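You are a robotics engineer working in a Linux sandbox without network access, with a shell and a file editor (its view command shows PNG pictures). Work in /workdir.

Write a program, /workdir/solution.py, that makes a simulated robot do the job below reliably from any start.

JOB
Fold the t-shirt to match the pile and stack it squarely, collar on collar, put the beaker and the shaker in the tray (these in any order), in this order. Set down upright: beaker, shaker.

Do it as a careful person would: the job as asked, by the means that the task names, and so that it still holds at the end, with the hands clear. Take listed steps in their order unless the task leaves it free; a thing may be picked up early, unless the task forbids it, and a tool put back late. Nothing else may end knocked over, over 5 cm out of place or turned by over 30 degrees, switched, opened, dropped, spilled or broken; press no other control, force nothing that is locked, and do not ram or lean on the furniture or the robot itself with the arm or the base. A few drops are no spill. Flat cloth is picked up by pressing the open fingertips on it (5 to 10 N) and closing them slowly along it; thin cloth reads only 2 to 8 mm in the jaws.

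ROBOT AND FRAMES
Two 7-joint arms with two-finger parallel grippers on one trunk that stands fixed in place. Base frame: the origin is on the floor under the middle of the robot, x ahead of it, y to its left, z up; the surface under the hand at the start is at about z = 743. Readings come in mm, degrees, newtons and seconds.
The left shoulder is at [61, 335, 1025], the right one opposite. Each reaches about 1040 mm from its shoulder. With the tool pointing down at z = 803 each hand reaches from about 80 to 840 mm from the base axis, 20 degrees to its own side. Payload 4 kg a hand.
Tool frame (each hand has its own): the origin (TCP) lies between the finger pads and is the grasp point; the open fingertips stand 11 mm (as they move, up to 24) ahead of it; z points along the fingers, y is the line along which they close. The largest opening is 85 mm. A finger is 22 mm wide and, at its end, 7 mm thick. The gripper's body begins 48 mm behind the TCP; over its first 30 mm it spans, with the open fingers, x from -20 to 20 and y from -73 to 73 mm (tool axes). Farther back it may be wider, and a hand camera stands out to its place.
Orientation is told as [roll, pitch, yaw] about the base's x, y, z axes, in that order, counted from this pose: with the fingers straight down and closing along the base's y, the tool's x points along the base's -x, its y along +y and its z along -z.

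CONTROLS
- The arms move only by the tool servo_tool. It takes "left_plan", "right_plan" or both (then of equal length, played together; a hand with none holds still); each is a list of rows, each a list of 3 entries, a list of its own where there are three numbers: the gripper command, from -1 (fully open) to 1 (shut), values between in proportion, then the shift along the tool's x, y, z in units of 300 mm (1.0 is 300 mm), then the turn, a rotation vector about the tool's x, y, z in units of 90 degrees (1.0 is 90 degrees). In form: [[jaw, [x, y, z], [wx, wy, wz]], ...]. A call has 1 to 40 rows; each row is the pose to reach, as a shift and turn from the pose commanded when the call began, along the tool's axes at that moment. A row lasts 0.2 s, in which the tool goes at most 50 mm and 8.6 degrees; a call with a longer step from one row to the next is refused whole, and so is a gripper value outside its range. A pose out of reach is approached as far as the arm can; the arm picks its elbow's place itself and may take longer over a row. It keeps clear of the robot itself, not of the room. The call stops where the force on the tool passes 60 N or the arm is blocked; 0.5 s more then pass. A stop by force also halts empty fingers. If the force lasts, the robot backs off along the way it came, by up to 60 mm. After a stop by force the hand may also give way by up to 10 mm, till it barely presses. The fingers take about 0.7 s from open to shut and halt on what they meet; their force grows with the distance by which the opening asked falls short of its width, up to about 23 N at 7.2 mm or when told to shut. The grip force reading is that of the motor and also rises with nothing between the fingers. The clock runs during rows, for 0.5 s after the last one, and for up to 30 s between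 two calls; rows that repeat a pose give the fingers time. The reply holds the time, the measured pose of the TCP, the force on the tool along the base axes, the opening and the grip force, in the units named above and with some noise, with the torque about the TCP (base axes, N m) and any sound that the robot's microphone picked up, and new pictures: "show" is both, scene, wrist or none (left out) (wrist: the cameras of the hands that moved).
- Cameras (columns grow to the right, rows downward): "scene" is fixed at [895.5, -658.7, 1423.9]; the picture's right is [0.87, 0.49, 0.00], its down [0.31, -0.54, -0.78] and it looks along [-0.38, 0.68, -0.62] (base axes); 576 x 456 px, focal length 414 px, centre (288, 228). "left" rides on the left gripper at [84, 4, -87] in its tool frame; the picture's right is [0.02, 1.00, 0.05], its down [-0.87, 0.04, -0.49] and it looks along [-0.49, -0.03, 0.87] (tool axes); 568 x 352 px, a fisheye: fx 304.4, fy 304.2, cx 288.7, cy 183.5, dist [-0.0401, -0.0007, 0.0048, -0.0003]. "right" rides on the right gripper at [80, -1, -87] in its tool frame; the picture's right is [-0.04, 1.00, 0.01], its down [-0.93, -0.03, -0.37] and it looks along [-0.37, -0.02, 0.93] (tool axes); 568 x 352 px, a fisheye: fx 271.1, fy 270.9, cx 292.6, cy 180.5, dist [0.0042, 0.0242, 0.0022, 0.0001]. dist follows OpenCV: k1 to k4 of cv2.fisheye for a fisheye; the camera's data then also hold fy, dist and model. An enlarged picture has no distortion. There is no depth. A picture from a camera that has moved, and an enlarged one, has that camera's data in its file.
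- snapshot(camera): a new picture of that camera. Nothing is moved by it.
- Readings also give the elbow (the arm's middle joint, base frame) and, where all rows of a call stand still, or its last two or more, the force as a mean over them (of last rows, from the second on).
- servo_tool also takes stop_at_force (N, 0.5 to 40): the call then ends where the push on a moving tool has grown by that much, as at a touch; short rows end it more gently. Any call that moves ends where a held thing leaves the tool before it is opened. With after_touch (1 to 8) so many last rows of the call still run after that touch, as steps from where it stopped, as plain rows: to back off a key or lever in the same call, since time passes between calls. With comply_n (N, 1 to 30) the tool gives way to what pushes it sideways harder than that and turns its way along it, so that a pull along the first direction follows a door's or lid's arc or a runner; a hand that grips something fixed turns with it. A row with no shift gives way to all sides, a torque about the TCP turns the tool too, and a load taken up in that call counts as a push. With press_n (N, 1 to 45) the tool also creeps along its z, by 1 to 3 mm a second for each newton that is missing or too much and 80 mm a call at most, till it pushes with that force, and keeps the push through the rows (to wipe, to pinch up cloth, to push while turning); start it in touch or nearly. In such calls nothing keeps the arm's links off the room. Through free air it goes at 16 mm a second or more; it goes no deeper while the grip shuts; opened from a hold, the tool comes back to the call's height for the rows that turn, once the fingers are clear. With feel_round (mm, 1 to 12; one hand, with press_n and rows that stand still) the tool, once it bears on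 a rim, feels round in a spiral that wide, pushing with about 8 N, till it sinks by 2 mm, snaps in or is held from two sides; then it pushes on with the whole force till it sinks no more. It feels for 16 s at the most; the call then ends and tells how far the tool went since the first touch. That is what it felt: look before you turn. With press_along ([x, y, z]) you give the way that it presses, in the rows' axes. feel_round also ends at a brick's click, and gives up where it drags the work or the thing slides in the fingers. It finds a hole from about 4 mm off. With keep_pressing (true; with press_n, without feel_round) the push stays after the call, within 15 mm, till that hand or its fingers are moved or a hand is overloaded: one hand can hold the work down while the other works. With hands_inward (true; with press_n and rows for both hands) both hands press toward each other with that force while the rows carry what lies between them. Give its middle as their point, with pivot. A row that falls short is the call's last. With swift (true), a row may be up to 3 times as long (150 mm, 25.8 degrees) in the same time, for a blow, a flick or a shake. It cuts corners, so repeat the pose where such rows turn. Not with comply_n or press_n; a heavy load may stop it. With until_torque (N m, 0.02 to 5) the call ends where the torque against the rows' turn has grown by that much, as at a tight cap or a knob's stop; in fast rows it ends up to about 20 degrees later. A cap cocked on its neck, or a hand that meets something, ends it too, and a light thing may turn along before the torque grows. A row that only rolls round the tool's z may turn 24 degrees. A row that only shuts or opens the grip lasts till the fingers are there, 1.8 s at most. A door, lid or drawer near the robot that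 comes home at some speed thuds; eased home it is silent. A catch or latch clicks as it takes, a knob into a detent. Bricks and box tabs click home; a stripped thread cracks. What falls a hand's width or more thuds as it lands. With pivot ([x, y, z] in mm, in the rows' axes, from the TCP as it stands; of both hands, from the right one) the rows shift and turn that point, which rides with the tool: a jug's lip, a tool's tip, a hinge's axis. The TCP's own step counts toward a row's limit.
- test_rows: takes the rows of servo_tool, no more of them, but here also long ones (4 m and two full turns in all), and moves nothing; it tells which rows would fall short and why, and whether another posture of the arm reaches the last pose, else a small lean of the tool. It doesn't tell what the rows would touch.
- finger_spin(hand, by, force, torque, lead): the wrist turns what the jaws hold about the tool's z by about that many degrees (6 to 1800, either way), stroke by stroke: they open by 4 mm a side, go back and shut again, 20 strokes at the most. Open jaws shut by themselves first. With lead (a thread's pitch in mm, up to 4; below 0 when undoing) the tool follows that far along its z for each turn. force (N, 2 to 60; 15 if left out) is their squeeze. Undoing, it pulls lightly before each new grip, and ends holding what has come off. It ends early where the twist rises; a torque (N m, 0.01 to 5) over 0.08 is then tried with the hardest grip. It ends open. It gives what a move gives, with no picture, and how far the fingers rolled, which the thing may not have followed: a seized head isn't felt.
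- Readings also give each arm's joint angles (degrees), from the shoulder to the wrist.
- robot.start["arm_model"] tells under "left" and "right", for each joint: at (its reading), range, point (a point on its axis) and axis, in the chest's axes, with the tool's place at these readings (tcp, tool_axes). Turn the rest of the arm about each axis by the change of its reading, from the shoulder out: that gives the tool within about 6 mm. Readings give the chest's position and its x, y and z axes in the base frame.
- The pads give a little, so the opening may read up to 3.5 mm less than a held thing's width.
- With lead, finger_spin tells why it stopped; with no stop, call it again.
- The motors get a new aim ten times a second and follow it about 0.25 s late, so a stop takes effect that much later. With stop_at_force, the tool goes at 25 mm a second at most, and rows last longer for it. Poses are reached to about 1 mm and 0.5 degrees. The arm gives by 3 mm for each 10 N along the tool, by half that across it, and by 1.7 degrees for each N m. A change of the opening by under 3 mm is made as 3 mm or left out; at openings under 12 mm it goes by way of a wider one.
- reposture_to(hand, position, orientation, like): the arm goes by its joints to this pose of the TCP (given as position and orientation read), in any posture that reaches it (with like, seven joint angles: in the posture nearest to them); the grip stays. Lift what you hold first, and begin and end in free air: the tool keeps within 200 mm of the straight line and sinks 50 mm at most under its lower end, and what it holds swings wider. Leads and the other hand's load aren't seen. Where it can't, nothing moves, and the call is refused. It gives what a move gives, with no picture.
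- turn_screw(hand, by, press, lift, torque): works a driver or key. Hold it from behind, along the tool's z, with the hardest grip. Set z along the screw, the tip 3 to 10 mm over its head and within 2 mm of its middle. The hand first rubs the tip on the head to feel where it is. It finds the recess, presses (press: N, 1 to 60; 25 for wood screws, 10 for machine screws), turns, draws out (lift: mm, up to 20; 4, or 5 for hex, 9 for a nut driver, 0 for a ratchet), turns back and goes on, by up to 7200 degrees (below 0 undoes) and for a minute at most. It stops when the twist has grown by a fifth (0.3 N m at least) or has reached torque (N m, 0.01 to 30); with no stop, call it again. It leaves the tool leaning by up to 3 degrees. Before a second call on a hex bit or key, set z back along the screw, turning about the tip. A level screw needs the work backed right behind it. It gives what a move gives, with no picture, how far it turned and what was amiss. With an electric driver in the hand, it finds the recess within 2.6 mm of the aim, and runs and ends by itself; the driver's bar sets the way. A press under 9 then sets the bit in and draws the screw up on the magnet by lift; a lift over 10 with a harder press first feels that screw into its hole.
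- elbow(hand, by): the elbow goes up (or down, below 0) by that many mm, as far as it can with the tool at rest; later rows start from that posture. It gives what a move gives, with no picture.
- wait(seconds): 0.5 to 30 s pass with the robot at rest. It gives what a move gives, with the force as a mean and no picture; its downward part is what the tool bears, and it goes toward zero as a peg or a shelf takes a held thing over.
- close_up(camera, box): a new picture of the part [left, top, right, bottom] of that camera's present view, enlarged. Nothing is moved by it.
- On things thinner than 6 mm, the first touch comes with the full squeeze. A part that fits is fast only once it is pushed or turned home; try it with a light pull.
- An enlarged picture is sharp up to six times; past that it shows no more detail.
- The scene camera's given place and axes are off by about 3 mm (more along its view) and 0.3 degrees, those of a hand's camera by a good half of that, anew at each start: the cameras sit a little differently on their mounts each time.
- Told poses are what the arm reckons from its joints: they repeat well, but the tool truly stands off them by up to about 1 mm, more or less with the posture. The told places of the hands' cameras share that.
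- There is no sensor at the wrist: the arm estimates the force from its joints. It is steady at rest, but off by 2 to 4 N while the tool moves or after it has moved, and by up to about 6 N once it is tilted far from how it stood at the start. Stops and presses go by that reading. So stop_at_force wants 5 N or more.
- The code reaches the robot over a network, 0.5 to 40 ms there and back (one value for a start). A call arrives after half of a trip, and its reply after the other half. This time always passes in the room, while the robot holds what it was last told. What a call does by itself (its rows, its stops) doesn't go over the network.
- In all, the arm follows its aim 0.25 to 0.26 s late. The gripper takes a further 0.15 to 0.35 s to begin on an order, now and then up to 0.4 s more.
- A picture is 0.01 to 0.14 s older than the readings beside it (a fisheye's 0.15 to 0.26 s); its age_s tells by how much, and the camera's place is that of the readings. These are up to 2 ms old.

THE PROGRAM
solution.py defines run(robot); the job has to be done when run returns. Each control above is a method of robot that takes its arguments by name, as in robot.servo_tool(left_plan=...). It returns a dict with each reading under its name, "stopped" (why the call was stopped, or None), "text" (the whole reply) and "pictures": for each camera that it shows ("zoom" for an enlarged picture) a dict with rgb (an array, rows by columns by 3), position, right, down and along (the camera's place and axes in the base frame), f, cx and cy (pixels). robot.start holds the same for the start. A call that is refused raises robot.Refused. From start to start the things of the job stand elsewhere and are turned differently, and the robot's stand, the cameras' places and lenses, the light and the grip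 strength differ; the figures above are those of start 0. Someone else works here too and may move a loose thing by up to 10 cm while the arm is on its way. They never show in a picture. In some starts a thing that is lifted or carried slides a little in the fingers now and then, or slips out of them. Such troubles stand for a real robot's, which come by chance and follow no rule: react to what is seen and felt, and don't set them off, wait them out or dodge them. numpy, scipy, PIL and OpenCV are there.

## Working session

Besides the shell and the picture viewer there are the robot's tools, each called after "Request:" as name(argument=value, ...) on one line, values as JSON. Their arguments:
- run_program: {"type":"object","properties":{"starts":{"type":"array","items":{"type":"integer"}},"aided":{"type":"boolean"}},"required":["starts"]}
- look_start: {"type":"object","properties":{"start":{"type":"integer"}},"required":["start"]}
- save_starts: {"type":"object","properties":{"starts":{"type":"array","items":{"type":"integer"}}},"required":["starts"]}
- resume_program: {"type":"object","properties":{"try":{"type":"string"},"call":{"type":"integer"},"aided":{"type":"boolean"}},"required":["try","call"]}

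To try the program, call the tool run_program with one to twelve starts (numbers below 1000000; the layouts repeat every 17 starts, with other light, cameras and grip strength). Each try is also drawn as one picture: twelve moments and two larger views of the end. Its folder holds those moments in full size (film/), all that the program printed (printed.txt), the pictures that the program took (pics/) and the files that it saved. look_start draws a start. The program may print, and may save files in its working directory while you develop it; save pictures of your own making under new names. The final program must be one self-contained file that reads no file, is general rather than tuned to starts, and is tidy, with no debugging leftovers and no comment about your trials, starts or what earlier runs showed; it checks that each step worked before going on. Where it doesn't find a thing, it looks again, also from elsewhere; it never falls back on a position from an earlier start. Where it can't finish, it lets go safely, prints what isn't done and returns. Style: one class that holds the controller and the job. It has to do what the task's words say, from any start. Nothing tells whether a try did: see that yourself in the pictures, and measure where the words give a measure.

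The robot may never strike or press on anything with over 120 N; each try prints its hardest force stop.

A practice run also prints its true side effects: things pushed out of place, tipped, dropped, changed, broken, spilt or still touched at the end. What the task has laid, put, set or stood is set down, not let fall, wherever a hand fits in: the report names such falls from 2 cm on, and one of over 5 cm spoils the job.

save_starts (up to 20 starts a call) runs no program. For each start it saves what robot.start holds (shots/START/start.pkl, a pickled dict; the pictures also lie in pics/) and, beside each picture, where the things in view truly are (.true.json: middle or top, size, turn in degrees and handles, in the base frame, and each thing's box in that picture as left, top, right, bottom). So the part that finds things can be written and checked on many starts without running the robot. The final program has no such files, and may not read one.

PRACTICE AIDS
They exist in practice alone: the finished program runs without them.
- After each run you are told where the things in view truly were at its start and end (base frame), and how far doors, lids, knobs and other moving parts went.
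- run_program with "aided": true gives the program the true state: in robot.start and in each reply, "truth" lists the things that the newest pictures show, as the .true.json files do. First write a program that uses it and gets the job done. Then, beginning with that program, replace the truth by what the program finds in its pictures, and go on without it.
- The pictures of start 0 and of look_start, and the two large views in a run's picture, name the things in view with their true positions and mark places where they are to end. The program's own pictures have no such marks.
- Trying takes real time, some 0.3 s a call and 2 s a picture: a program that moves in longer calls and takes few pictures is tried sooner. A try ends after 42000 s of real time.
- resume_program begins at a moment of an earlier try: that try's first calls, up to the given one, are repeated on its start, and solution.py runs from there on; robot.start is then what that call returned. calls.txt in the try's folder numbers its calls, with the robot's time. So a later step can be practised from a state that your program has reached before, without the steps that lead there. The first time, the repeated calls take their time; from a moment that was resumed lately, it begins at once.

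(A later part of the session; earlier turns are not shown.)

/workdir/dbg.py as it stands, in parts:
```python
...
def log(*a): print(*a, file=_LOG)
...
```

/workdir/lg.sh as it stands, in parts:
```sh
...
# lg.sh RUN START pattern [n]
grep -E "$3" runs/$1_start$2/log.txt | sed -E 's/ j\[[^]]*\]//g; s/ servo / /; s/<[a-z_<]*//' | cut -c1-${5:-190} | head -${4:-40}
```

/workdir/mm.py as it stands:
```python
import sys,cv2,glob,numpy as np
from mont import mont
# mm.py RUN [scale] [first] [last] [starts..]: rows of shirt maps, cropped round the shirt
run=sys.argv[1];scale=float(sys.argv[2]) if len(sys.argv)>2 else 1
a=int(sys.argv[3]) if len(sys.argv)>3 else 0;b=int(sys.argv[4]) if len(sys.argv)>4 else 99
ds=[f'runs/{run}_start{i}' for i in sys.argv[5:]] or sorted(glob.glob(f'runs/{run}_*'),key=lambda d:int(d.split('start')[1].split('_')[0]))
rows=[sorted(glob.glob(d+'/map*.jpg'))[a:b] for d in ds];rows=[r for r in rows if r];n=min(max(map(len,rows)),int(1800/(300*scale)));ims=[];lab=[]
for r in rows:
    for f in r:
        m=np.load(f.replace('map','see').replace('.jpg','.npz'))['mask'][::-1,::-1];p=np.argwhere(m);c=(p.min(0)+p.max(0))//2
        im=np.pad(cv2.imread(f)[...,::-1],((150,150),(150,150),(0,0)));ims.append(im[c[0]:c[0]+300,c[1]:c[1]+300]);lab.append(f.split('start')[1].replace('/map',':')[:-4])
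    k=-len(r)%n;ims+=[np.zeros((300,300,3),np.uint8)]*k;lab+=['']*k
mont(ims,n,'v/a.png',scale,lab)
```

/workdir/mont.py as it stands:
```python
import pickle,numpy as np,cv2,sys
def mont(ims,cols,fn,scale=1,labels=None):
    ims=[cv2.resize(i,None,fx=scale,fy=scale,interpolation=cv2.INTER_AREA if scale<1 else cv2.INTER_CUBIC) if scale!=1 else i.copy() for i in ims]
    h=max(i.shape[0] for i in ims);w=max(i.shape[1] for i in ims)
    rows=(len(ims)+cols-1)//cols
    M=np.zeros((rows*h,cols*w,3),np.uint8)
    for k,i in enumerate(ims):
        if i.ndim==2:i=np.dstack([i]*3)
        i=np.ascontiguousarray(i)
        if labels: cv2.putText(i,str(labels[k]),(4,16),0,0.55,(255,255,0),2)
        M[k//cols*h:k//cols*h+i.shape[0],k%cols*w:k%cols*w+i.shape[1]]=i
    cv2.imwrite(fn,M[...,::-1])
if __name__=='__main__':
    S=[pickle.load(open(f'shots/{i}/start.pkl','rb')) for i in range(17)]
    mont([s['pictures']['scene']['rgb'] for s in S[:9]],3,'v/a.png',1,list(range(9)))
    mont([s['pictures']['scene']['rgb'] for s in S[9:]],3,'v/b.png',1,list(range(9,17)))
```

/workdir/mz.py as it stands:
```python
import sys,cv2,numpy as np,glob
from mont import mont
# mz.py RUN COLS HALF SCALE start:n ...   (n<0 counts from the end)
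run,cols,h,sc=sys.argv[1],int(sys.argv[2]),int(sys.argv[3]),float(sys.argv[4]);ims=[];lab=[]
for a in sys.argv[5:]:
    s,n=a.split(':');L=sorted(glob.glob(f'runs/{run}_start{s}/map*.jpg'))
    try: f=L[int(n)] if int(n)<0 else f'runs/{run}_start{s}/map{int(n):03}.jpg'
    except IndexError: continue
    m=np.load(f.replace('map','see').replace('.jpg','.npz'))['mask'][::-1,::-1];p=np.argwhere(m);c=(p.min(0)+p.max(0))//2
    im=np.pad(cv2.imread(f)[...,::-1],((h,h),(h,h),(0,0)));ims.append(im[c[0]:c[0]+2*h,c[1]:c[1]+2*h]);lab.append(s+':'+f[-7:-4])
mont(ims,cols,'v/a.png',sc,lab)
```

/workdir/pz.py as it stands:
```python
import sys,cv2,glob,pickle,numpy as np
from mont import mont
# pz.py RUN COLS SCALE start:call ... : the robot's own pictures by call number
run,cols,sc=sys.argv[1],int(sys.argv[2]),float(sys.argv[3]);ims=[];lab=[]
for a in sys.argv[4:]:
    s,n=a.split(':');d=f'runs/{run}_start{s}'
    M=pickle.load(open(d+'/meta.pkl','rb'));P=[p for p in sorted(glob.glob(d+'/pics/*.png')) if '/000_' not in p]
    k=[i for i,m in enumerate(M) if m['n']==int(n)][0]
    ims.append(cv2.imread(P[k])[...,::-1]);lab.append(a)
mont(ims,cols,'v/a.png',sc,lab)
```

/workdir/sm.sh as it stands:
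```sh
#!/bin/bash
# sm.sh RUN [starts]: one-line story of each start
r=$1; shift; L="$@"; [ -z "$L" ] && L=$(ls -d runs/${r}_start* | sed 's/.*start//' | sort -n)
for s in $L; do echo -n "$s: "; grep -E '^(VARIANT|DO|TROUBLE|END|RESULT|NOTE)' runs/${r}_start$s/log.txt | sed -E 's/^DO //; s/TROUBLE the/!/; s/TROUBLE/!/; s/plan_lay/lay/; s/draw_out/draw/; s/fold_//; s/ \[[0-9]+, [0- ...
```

```bash
cd /workdir; ./sm.sh 015 | sed -E 's/lay [0-9]+ [0-9.]+ [SH] (0|90) -?1;(lay [0-9]+ [0-9.]+ [SH] 90)/\2/g' | cut -c1-520
```

```text
0: V 0.04 22;! shaker did not get to its place;draw 96 -0.02;lay 121 0.39 S 0 -1;NOTE F0 [18,44,8];lay 135 0.63 H 0 1;NOTE F1 [10,68,9];lay 149 0.71 S 0 1;NOTE F0 [12,28,12];sides 163 0.8;over 163;! a hand does not get to its place;over 174;! a hand does not get to its place;over 185;! a hand does not get to its place;over 196;! a hand does not get to its place;over 207;over 220;! shirt's sides did not fold straight;draw 242 0.34;NOTE F0 [133,133,24];lay 265 0.64 S 90 1;NOTE F1 [11,12,15];lay 279 0.82 S 0 1;NOTE F0
1: V 0.1 22;draw 69 -0.0;lay 94 0.39 H 90 -1;NOTE F1 [18,54,18];lay 109 0.76 S 0 -1;lay 122 0.46 H 0 1;NOTE F1 [17,46,16];lay 136 0.68 S 0 1;NOTE F0 [12,34,9];sides 150 0.8;over 150;over 164;! shirt's sides did not fold straight;draw 186 0.33;lay 211 0.36 S 0 -1;NOTE F1 [65,78,21];lay 225 0.45 H 0 1;NOTE F0 [14,57,9];END w3686;
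2: V 0.1 17;draw 72 0.0;lay 98 0.43 H 90 -1;NOTE F0 [13,57,8];lay 113 0.77 S 0 -1;draw 126 0.24;lay 149 0.43 S 90 1;NOTE F1 [17,17,20];lay 164 0.77 S 0 1;NOTE F0 [22,50,12];sides 177 0.64;over 177;! shirt's sides did not fold straight;draw 199 0.37;END w3709;
3: V 0.1 22;draw 71 0.02;lay 96 0.39 H 90 -1;NOTE F0 [20,28,14];lay 111 0.73 S 0 -1;lay 124 0.36 H 90 -1;NOTE F0 [20,78,8];lay 139 0.6 S 0 -1;NOTE F1 [50,87,11];lay 153 0.52 H 0 1;NOTE F0 [14,50,8];sides 167 0.71;over 167;over 180;across 193;stack 211 [227,199,91] -8.5;RESULT [[-174,74],[99,-95],[134,66],[-102,207],[-137,164]] t;fill_tray 228;! a hand does not get to its place;fill_tray 264;! a hand does not get to its place;fill_tray 284;END w3511;
4: V 0.1 17;draw 67 -0.0;lay 92 0.42 H 90 -1;NOTE F1 [74,121,13];lay 107 0.4 H 0 -1;NOTE F0 [23,62,11];lay 121 0.51 S 0 1;NOTE F1 [13,27,10];sides 135 0.78;over 135;over 149;across 163;stack 181 [223,188,91] 1.8;RESULT [[-187,115],[105,-83],[126,60],[-106,218],[-143,175]];fill_tray 198;! a hand does not get to its place;fill_tray 215;! a hand does not get to its place;fill_tray 232;END w2897;
5: V 0.1 22;draw 87 0.03;lay 113 0.41 H 90 -1;NOTE F0 [32,38,8];lay 127 0.56 S 0 -1;NOTE F1 [52,52,20];lay 140 0.43 H 0 1;NOTE F0 [64,72,20];lay 154 0.35 S 0 1;NOTE F1 [9,48,14];lay 168 0.69 S 0 1;NOTE F0 [7,36,25];sides 182 0.78;over 182;over 195;across 208;stack 231 [223,197,92] -5.3;RESULT [[-49,91],[-40,-96],[138,-80],[138,87],[111,-6]] top ;fill_tray 249;END w3669;
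6: V 0.04 22;draw 71 0.05;draw 96 0.17;lay 121 0.35 H 90 -1;NOTE F1 [51,86,13];lay 136 0.43 H 0 1;NOTE F0 [37,80,11];lay 149 0.48 S 0 1;NOTE F1 [25,25,11];lay 163 0.69 S 0 1;NOTE F0 [25,25,15];sides 177 0.82;over 177;over 190;across 204;stack 222 [233,193,90] -6.7;RESULT [[-178,94],[82,-89],[127,44],[-39,186],[-88,160]] top;fill_tray 239;! a hand does not get to its place;fill_tray 256;! a hand does not get to its place;fill_tray 273;END w3650;
7: V 0.1 22;! beaker did not get to its place;! beaker could not be gripped;! cups could not be moved out of the shirt's way;draw 240 -0.0;lay 265 0.41 H 90 -1;NOTE F0 [41,57,8];lay 280 0.64 S 0 -1;NOTE F1 [74,74,8];lay 293 0.64 H 0 1;NOTE F0 [4,32,9];sides 307 0.79;over 307;over 320;across 334;stack 352 [225,181,93] -4.0;RESULT [[-174,126],[99,-94],[116,85],[-52,201],[-98,169]] to;fill_tray 369;! beaker was not found standing;END w3184;
9: V 0.04 17;draw 68 0.01;draw 93 0.17;! cloth slipped or caught;draw 109 0.17;lay 134 0.49 S 0 -1;NOTE F1 [46,46,23];lay 148 0.6 S 0 1;NOTE F0 [28,28,12];lay 162 0.69 S 0 1;NOTE F1 [38,38,11];lay 176 0.62 H 0 1;NOTE F0 [9,38,12];sides 190 0.7;over 190;over 203;! shirt's sides did not fold straight;draw 226 0.33;lay 252 0.4 S 90 1;NOTE F1 [31,31,19];END w3772;
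10: V 0.04 22;! shaker did not get to its place;! shaker could not be gripped;! cups could not be moved out of the shirt's way;draw 250 0.02;lay 275 0.41 H 90 -1;NOTE F0 [39,82,8];lay 290 0.4 S 0 -1;draw 303 0.16;lay 326 0.37 S 90 1;NOTE F1 [37,37,17];lay 340 0.58 H 0 1;NOTE F0 [13,50,8];sides 353 0.67;over 353;over 366;across 380;stack 398 [218,192,96] -4.5;RESULT [[-182,117],[95,-91],[131,41],[-66,214],[-107,176]] t;fill_tray 415;! shaker could not be gripped;fill_tray 486;! shaker could not be gripped;fill_tray 
13: V 0.1 22;draw 67 -0.02;lay 92 0.42 H 90 -1;NOTE F1 [22,67,14];lay 107 0.61 S 0 -1;NOTE F0 [34,64,13];lay 120 0.54 S 0 1;NOTE F1 [32,50,10];lay 134 0.65 S 0 1;NOTE F0 [18,19,11];sides 148 0.71;over 148;over 162;across 176;stack 194 [214,182,93] 4.8;RESULT [[-69,71],[-68,-92],[133,-74],[124,85],[79,10]] top 4;fill_tray 211;END w3482;
14: V 0.04 17;draw 78 -0.03;draw 102 0.28;NOTE F1 [66,66,20];lay 127 0.43 H 90 -1;NOTE F0 [39,55,8];lay 142 0.59 S 0 1;NOTE F1 [39,39,8];lay 156 0.55 H 0 1;NOTE F0 [16,37,12];sides 170 0.66;over 170;over 183;! shirt's sides did not fold straight;draw 206 0.33;lay 231 0.31 S 90 -1;END w3757;
```

```bash
cd /workdir && for s in 3 4 5 6 7 10 13; do grep -E 'stack' runs/015_start$s/log.txt | grep -E 'pinch<carry_cloth<stack|follow<carry_cloth<stack' | grep -vE 'g(3[5-9]|4[0-9])\.' | sed -E 's/ j\[[^]]*\]//g; s/ F\[[^]]*\]//g; s/ servo / /; s/<[a-z_<]*//; s/ w[0-9]+//' | sed "s/^/$s /" | cut -c1-200 | head -4; done; python - <<'E'
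import re,subprocess
a=[]
for s in (3,4,5,6,7,10,13):
    t=open(f'/workdir/runs/015_start{s}/log.txt').read()
    a.append([f'{s}:'+re.findall(r'DO '+k+r' (\d+)',t)[-1] for k in ('fold_sides','fold_across','stack')]+[f'{s}:-1'])
subprocess.run(['python','mz.py','015','7','130','1.0']+[x[i] for i in range(4) for x in a])
E
```

```text
3 #216 pinch t479.5 L[411,77] h6.9 [-100,8,0] g8.4 R[387,-70] h5.3 [-100,0,1] g6.3
3 #217 follow t486.7 L[516,-398] h55.9 [-80,30,0] g7.7 R[513,-546] h53.2 [-90,0,-1] g6.3
4 #186 pinch t380.4 L[402,62] h6.8 [-110,7,1] g4.7 R[350,-78] h6.4 [-99,-1,0] g4.7
4 #187 follow t386.8 L[430,-433] h54.7 [-88,30,-1] g4.4 R[417,-585] h56.1 [-99,0,-1] g4.7
5 #236 pinch t514.1 L[521,79] h9.5 [-116,15,0] g6.4 R[505,-65] h8.4 [-96,0,0] g9.7
5 #237 follow t520.7 L[649,-415] h59.0 [-56,45,-1] g5.5 R[653,-564] h56.1 [-86,0,-1] g9.2
6 #227 pinch t484.6 L[405,75] h8.2 [-103,7,1] g6.8 R[381,-71] h6.3 [-103,0,0] g5.5
6 #228 follow t490.3 L[495,-335] h58.7 [-93,22,-1] g6.5 R[471,-483] h55.5 [-93,0,0] g5.5
7 #357 pinch t642.1 L[369,123] h7.5 [-87,15,0] g7.1 R[378,-20] h7.4 [-86,0,0] g7.1
7 #358 follow t648.3 L[539,-264] h56.3 [-77,15,0] g3.1 R[570,-411] h52.7 [-77,0,-1] g6.5
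10 #403 pinch t718.3 L[452,111] h7.5 [-100,7,1] g5.6 R[441,-37] h6.6 [-90,0,1] g6.8
10 #404 follow t724.5 L[607,-330] h58.4 [-70,30,-1] g5.6 R[636,-475] h51.0 [-80,0,-1] g6.5
13 #199 pinch t442.4 L[324,119] h6.9 [92,0,0] g7.0 R[340,-30] h6.9 [-88,-1,0] g7.0
13 #200 follow t448.1 L[469,-248] h50.5 [92,0,1] g7.0 R[459,-403] h56.3 [-88,0,-1] g7.0Traceback (most recent call last):
  File "/workdir/mz.py", line 9, in <module>
    m=np.load(f.replace('map','see').replace('.jpg','.npz'))['mask'][::-1,::-1];p=np.argwhere(m);c=(p.min(0)+p.max(0))//2
      ~~~~~~~^^^^^^^^^^^^^^^^^^^^^^^^^^^^^^^^^^^^^^^^^^^^^^^
    fid = stack.enter_context(open(os.fspath(file), "rb"))
                              ~~~~^^^^^^^^^^^^^^^^^^^^^^^
FileNotFoundError: [Errno 2] No such file or directory: 'runs/015_start3/see211.npz'
```

View /workdir/v/a.png

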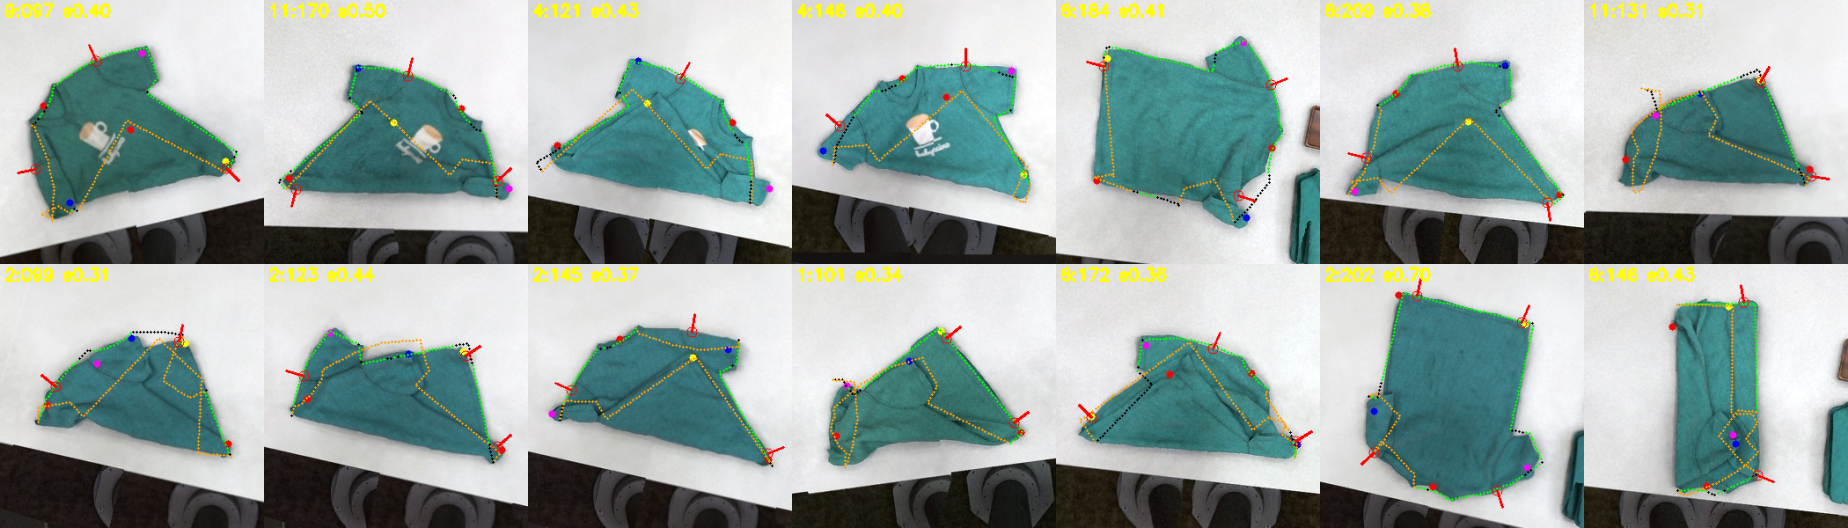

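```bash
cd /workdir && sed -i "s|else f'runs/{run}_start{s}/map{int(n):03}.jpg'|else [x for x in L if int(x[-7:-4])<=int(n)][-1]|" mz.py && cat > st.py <<'E'
# st.py RUN starts..: flat, strip, packet and stack of each start
import re,subprocess,sys
a=[]
for s in sys.argv[2:]:
    t=open(f'/workdir/runs/{sys.argv[1]}_start{s}/log.txt').read()
    a.append([f'{s}:'+(re.findall(r'DO '+k+r' (\d+)',t) or ['-1'])[-1] for k in ('fold_sides','fold_across','stack')]+[f'{s}:-1'])
subprocess.run(['python','mz.py',sys.argv[1],str(len(a)),'130',str(min(1.0,7/len(a)))]+[x[i] for i in range(4) for x in a])
E
python st.py 015 3 4 5 6 7 10 13
```

```text
(no output)
```

View /workdir/v/a.png

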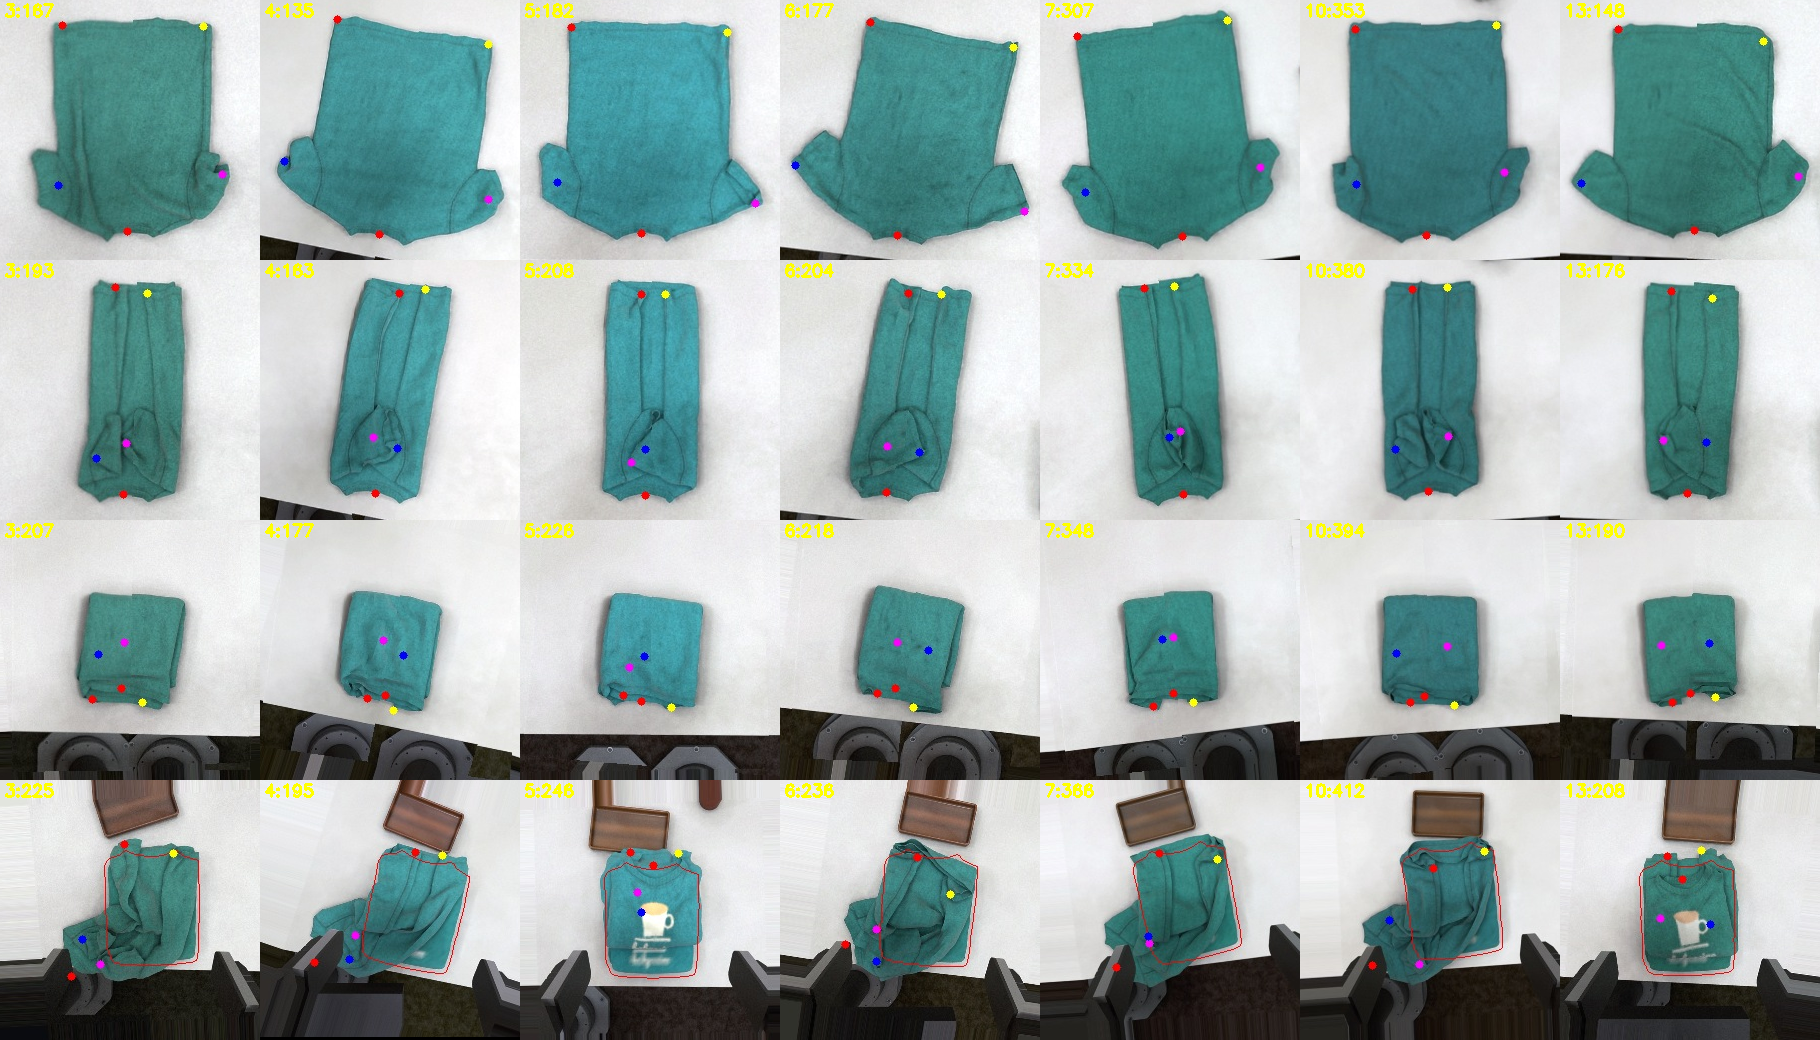

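```bash
cd /workdir && grep -E '^#(23[89]|24[0-9]) (snaps|close)' runs/015_start5/log.txt | cut -c1-40 | tr '\n' ' '; python pz.py 015 4 0.8 5:238 5:239 5:246 5:249 13:201 13:202 13:208 13:211 && cp v/a.png v/b.png && python mm.py 015 0.66 2 11 0 1 2 3 9 14
```

```text
#238 snaps let_go<carry_cloth<stack w351 #239 snaps let_go<carry_cloth<stack w351 #246 close look<see_folded<see_folded w3 #249 close look<judge<main w3607 
```

View /workdir/v/b.png

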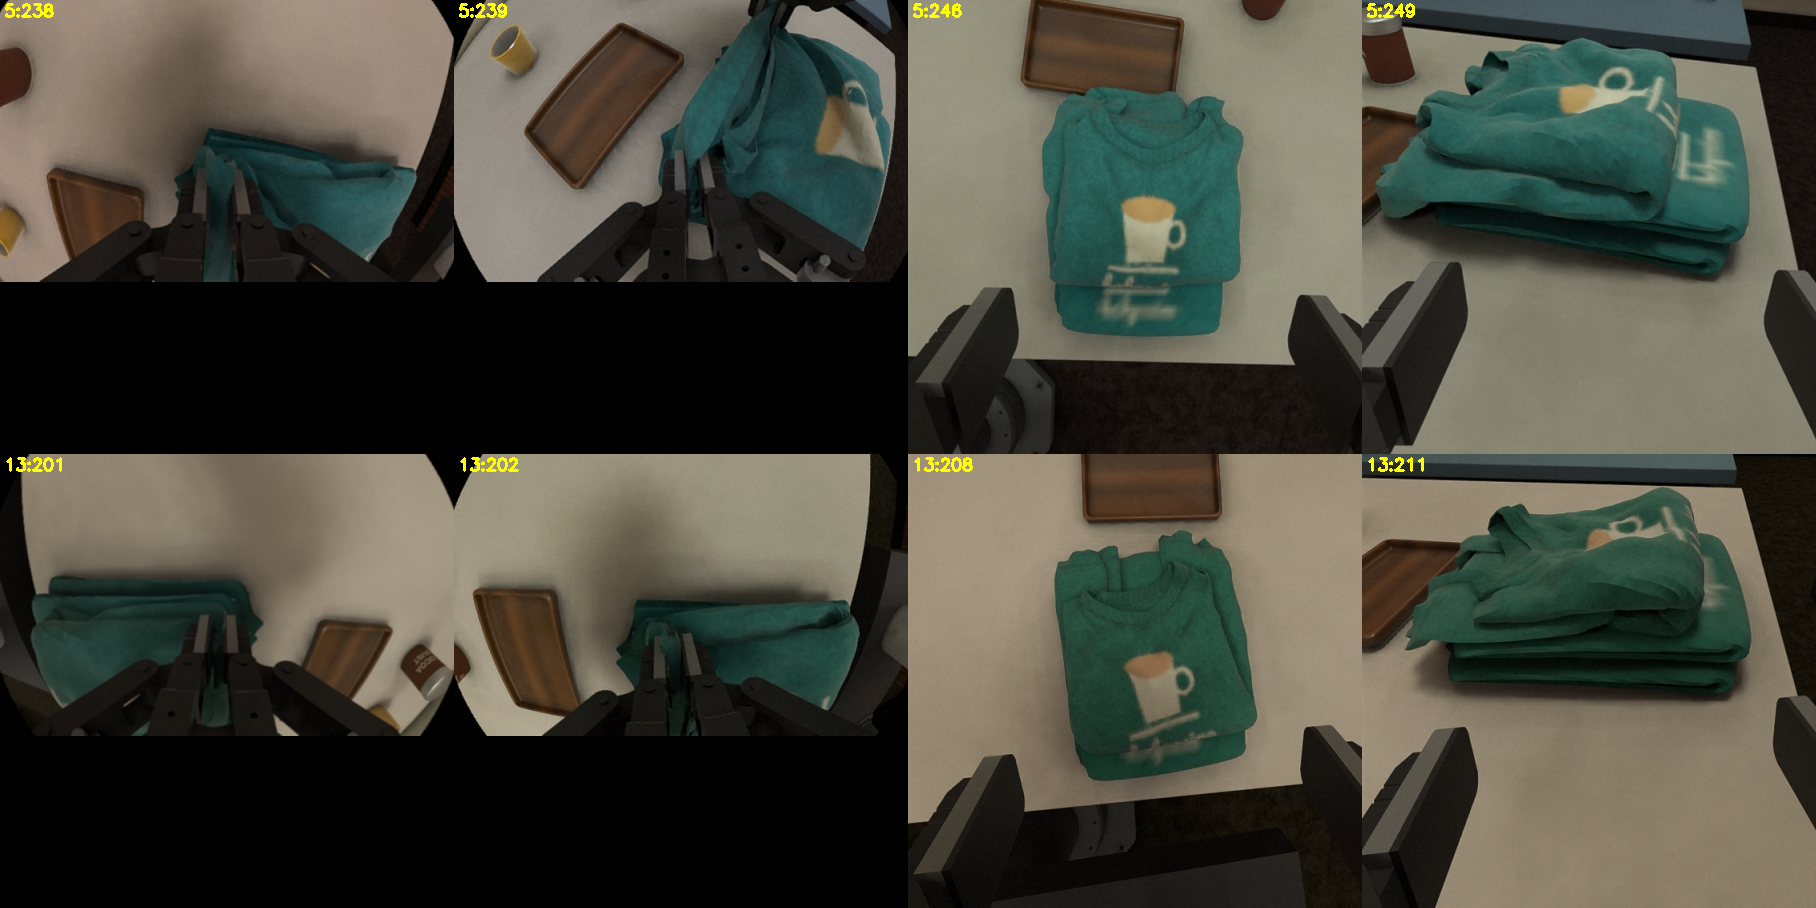

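View /workdir/v/a.png

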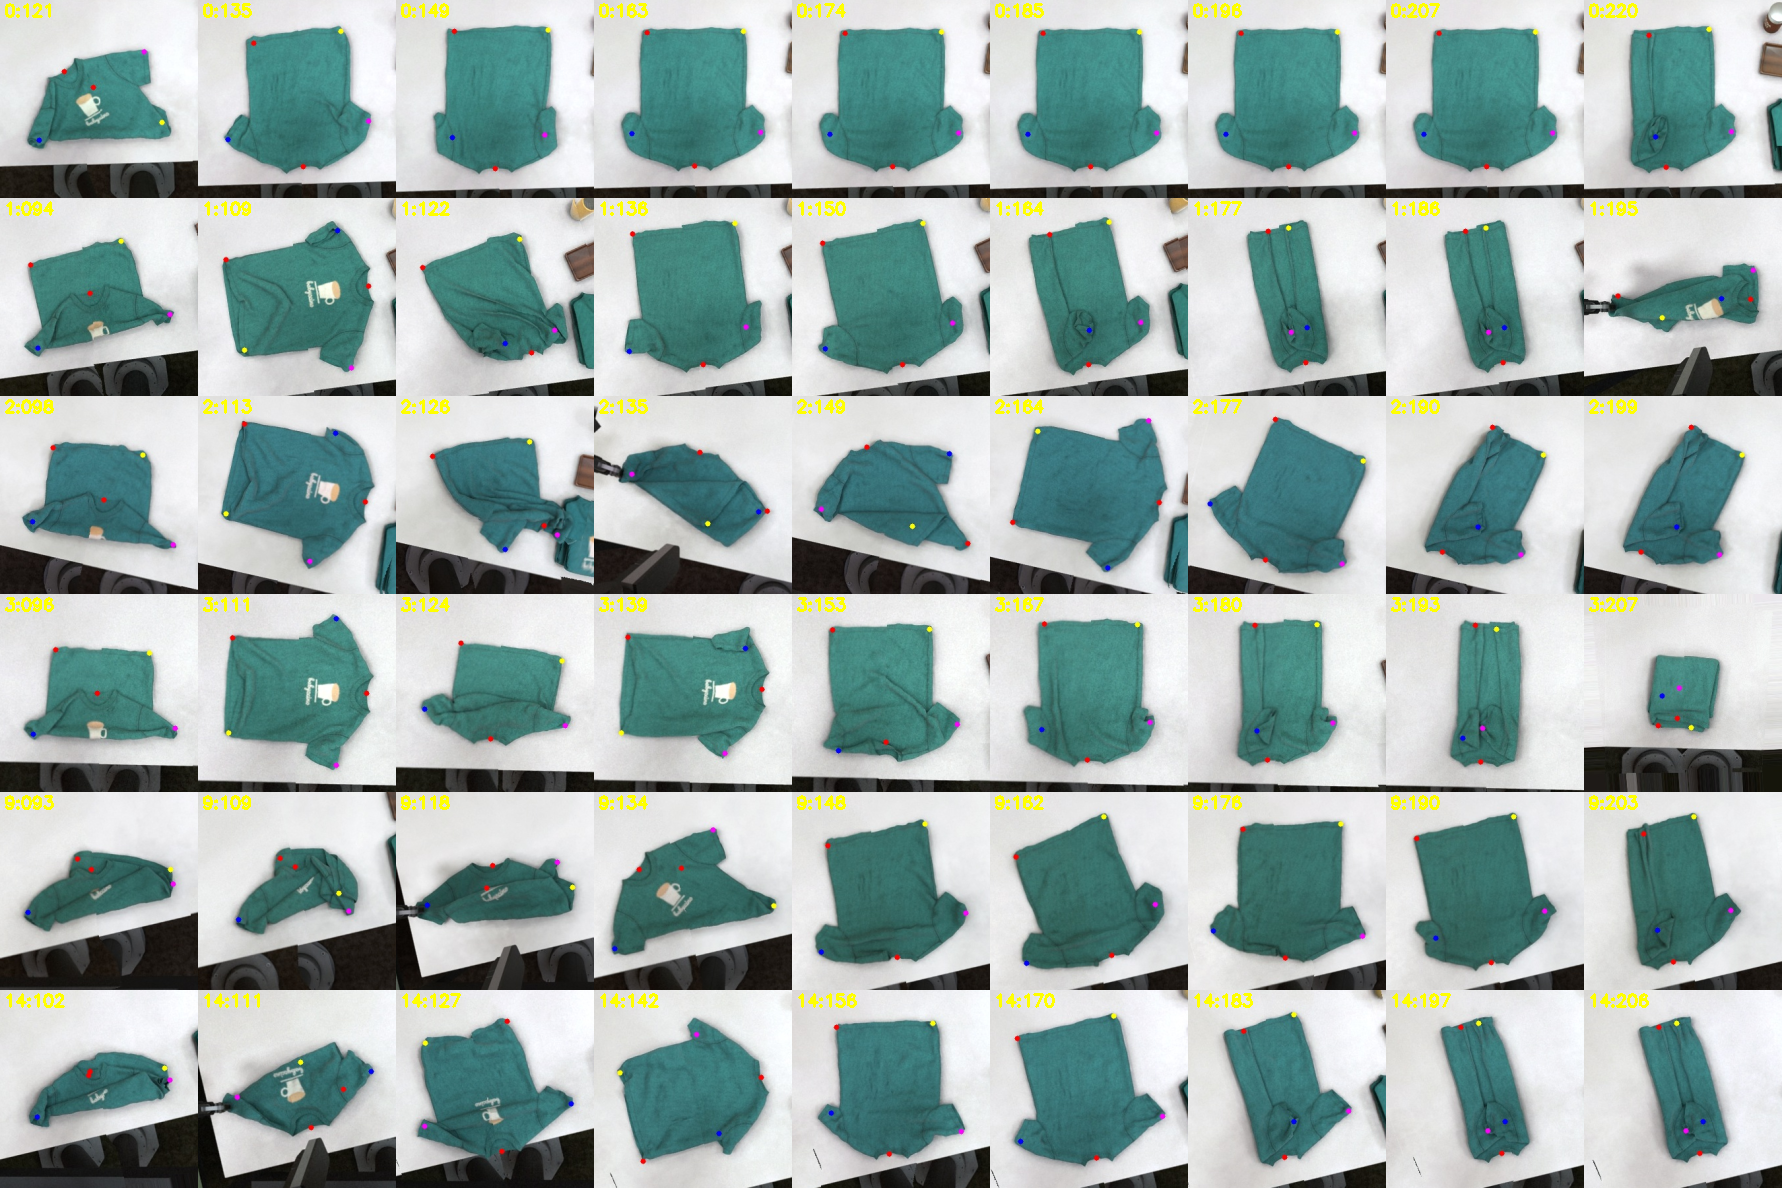

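```bash
cd /workdir && ls && wc -l src/*.py && cat src/00_head.py src/10_view.py
```

```text
base.py
build.py
dbg.py
e1.py
e2.py
e3.py
e4.py
e5.py
e6.py
ed.py
geo.py
lg.sh
m.py
mm.py
mont.py
mt.py
mz.py
off.py
p1.py
p2.py
pics
pz.py
runs
shots
sm.sh
solution.py
src
src_014
st.py
start0
t1.py
t2.py
t3.py
t4.py
t5.py
t6.py
v
  153 src/00_head.py
   70 src/10_view.py
  126 src/15_shape.py
  259 src/20_motion.py
  184 src/30_survey.py
  220 src/40_cups.py
  110 src/50_cloth.py
  150 src/55_spread.py
  108 src/60_fold.py
 1380 total
"""Fold a crumpled t-shirt onto its pile, then stand the beaker and the shaker in the tray.

Lengths are in mm and angles in degrees, in the base frame. A hand's pose is the vector
[x, y, z, turn, lean, roll, gap] of its fingertips. With all angles zero the fingers point
down and close along y, with the camera on the far side; turn is about the vertical, lean
tips the fingers toward the camera's side and roll tips them along their closing line.
"""
from itertools import permutations

import cv2
import numpy as np
from scipy import ndimage
from scipy.sparse import coo_matrix
from scipy.sparse.csgraph import dijkstra
from scipy.spatial import cKDTree
from scipy.spatial.distance import cdist
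from scipy.spatial.transform import Rotation

HANDS = ("left", "right")
SIDE = {"left": 1, "right": -1}
OTHER = {"left": "right", "right": "left"}
X, Y, Z, TURN, LEAN, ROLL, GAP = range(7)
OPEN = 85.0                 # widest opening of the jaws
TIP = 24.0                  # shut fingertips ahead of the TCP
TABLE_GUESS = 743.0         # told height of the table, refined by touch
DEPTH = 600.0               # how far beyond the table's near edge the hands may work
CELL = 2.0                  # cell size of the maps of the table
MAP_ORIGIN = np.array([100.0, -1000.0])
MAP_SHAPE = (550, 1000)
PINCH = 26.0                # opening with which an edge of the cloth is pinched
BITE = 10.0                 # how far inside the cloth's edge the middle of such a pinch lies
PAD = 12.0                  # how far behind the fingertips a cup is held
CUP_LIFT = 36.0             # how high a cup is carried
# For each cup: the height at which it is gripped, and its height over its radius.
CUPS = {"beaker": {"grip": 40.0, "tallness": 2.0}, "shaker": {"grip": 55.0, "tallness": 2.8}}
# Half the outline of the flat shirt: how far below the collar's tips, how far from its middle line.
HALF_SHIRT = np.array([(13, 0), (10, 35), (0, 54), (33, 130), (68, 185), (132, 243), (190, 200), (187, 155),
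                       (434, 152), (434, 0)], float)
SHOULDER, CUFF, HEM, CHEST = np.array([52.0, 160.0]), HALF_SHIRT[5], HALF_SHIRT[8], np.array([135.0, 0.0])
SPAN = 152.0                # how far apart the hands hold the folded shirt
# Radii of the balls that enclose a forearm, its hand and the hand's camera.
ARM_RADII = np.array([60] * 5 + [50] * 4 + [30])


class Trouble(Exception):
    """A step did not work out."""


def unit(vector):
    return np.asarray(vector, float) / (np.linalg.norm(vector) + 1e-9)


def heading(angle):
    return np.array([np.cos(np.radians(angle)), np.sin(np.radians(angle))])


def bearing(vector):
    return float(np.degrees(np.arctan2(vector[1], vector[0])))


def left_of(vector):
    return np.array([-vector[1], vector[0]])


def wrap(angle, period=360.0):
    return (angle + period / 2) % period - period / 2


def distance(a, b):
    return float(np.linalg.norm(np.subtract(a, b)))


def pose(xy, z, turn=0.0, lean=0.0, roll=0.0, gap=0.0):
    return np.array([xy[0], xy[1], z, turn, lean, roll, gap], float)


def changed(old, xy=None, z=None, turn=None, lean=None, roll=None, gap=None, up=0.0):
    """A copy of a pose with some of its entries replaced."""
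    new = np.array(old, float)
    if xy is not None:
        new[:2] = xy
    for index, value in ((Z, z), (TURN, turn), (LEAN, lean), (ROLL, roll), (GAP, gap)):
        if value is not None:
            new[index] = value
    new[Z] += up
    return new


def tool_axes(at):
    angles = at[..., TURN:GAP] * [1, -1, 1]
    return Rotation.from_euler("ZYX", angles, degrees=True).as_matrix() * [1, -1, -1]


def to_cells(points):
    return (np.asarray(points, float)[..., :2] - MAP_ORIGIN) / CELL


def to_points(cells):
    return np.asarray(cells, float) * CELL + MAP_ORIGIN


def sample(layer, points):
    """The values of a map at points of the table."""
    cells = np.clip(np.rint(to_cells(points)).astype(int), 0, np.array(MAP_SHAPE) - 1)
    return layer[cells[..., 0], cells[..., 1]]


def disc(radius):
    size = 2 * int(round(radius / CELL)) + 1
    return cv2.getStructuringElement(cv2.MORPH_ELLIPSE, (size, size))


def morph(mask, operation, radius):
    return cv2.morphologyEx(mask.astype(np.uint8), operation, disc(radius)) > 0


def blobs(mask, least_area):
    """The connected parts of a map that cover at least that area, largest first."""
    count, labels, stats, _ = cv2.connectedComponentsWithStats(mask.astype(np.uint8))
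    areas = stats[:, cv2.CC_STAT_AREA] * CELL ** 2
    return [labels == k for k in sorted(range(1, count), key=lambda k: -areas[k])
            if areas[k] >= least_area]


def outline(mask):
    """The outer border of a map's largest part, counter-clockwise seen from above."""
    contours, _ = cv2.findContours(mask.astype(np.uint8), cv2.RETR_EXTERNAL, cv2.CHAIN_APPROX_NONE)
    return to_points(max(contours, key=cv2.contourArea)[:, 0, ::-1])


def middle(mask):
    return to_points(np.argwhere(mask).mean(0))


GRID = to_points(np.moveaxis(np.indices(MAP_SHAPE), 0, -1)).astype(np.float32)


def project(picture, points):
    """Pixel columns and rows of base-frame points in a pinhole or fisheye picture."""
    axes = np.array([picture["right"], picture["down"], picture["along"]], np.float32)
    local = (points - np.asarray(picture["position"], np.float32)) @ axes.T
    x, y, z = np.moveaxis(local, -1, 0)
    if picture.get("model") == "fisheye":
        radius = np.hypot(x, y) + 1e-6
        angle = np.arctan2(radius, z)
        scale = angle * np.polyval(np.float32([*picture["dist"][::-1], 1]), angle ** 2) / radius
    else:
        scale = 1 / np.maximum(z, 1e-3)
    columns = picture["cx"] - 0.5 + picture["f"] * x * scale
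    rows = picture["cy"] - 0.5 + picture.get("fy", picture["f"]) * y * scale
    return np.where(z > 1, columns, -9).astype(np.float32), rows.astype(np.float32)


def box_corners(xs, ys, zs):
    return np.array([[x, y, z] for x in xs for y in ys for z in zs], float)


def gripper_boxes(gap):
    """Boxes in the tool frame around the fingers, their links and the gripper's body."""
    tip = TIP - 13 * (gap / OPEN) ** 3
    boxes = [box_corners((-20, 20), (-45, 45), (-80, -60))]
    for side in (-1, 1):
        inner = side * gap / 2
        boxes.append(box_corners((-11, 11), (inner, inner + side * 10), (tip - 40, tip)))
        boxes.append(box_corners((-19, 19), (inner, inner + side * 32), (-80, tip - 40)))
    return boxes


def table_view(picture, height, hidden=None):
    """A picture laid onto a level plane, balanced on the table's colour and sorted by hue."""
    points = np.dstack([GRID, np.full(MAP_SHAPE, height, np.float32)])
    columns, rows = project(picture, points)
    free = np.ones(picture["rgb"].shape[:2], np.uint8) if hidden is None else 1 - hidden
    seen = cv2.remap(free, columns, rows, cv2.INTER_NEAREST) > 0
    rgb = cv2.remap(picture["rgb"], columns, rows, cv2.INTER_LINEAR, borderMode=cv2.BORDER_REPLICATE)
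    return {"rgb": rgb.astype(np.float32), "seen": seen, "eye": np.array(picture["position"], float)}


def sort_colours(view, table):
    """Add masks of the cloth's, the beaker's and the brown things' hues to a view."""
    pixels = view["rgb"][view["seen"] & table][::7]
    if len(pixels) < 20:
        raise Trouble("the table is not in view")
    white = np.median(pixels[pixels[:, 0] >= 0.8 * np.percentile(pixels[:, 0], 95)], axis=0)
    view["rgb"] = (view["rgb"] + 2) / (white + 2)
    red, green, blue = np.moveaxis(cv2.GaussianBlur(view["rgb"], (0, 0), 0.7), -1, 0)
    a, b = np.log(green / red), np.log(blue / green)
    lit = view["seen"] & (red + green > 0.15)
    view["cloth"] = lit & (a > 0.25) & (np.abs(b) < 0.6 * a)
    view["beaker"] = lit & (b < -0.17) & (b < 1.8 * a) & (a < 0.1) & (red > 0.35)
    view["brown"] = lit & (a < -0.16) & (b > 1.7 * a) & (green < 0.65)
    view["pale"] = lit & (red > 0.5) & (np.hypot(a, b) < 0.16)
    return view


def filled(mask):
    return ndimage.binary_fill_holes(mask)


def hull(mask):
    corners = cv2.convexHull(np.argwhere(mask)[:, ::-1].astype(np.int32))
    return cv2.fillConvexPoly(np.zeros(MAP_SHAPE, np.uint8), corners, 1) > 0


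def clearance_map(mask):
    """Each cell's distance from the nearest cell of the mask."""
    return cv2.distanceTransform((~mask).astype(np.uint8), cv2.DIST_L2, 5) * CELL


def rectangle(points):
    """Centre, unit long axis, length and width of the smallest rectangle around points."""
    centre, (length, width), angle = cv2.minAreaRect(np.float32(points))
    if width > length:
        length, width, angle = width, length, angle + 90
    return np.array(centre), heading(angle), length, width


def raised(view, points, plane, height):
    """Where points seen on a plane truly are if they lie that much above it."""
    eye = view["eye"]
    return eye[:2] + (points - eye[:2]) * (1 - height / (eye[2] - plane))
```

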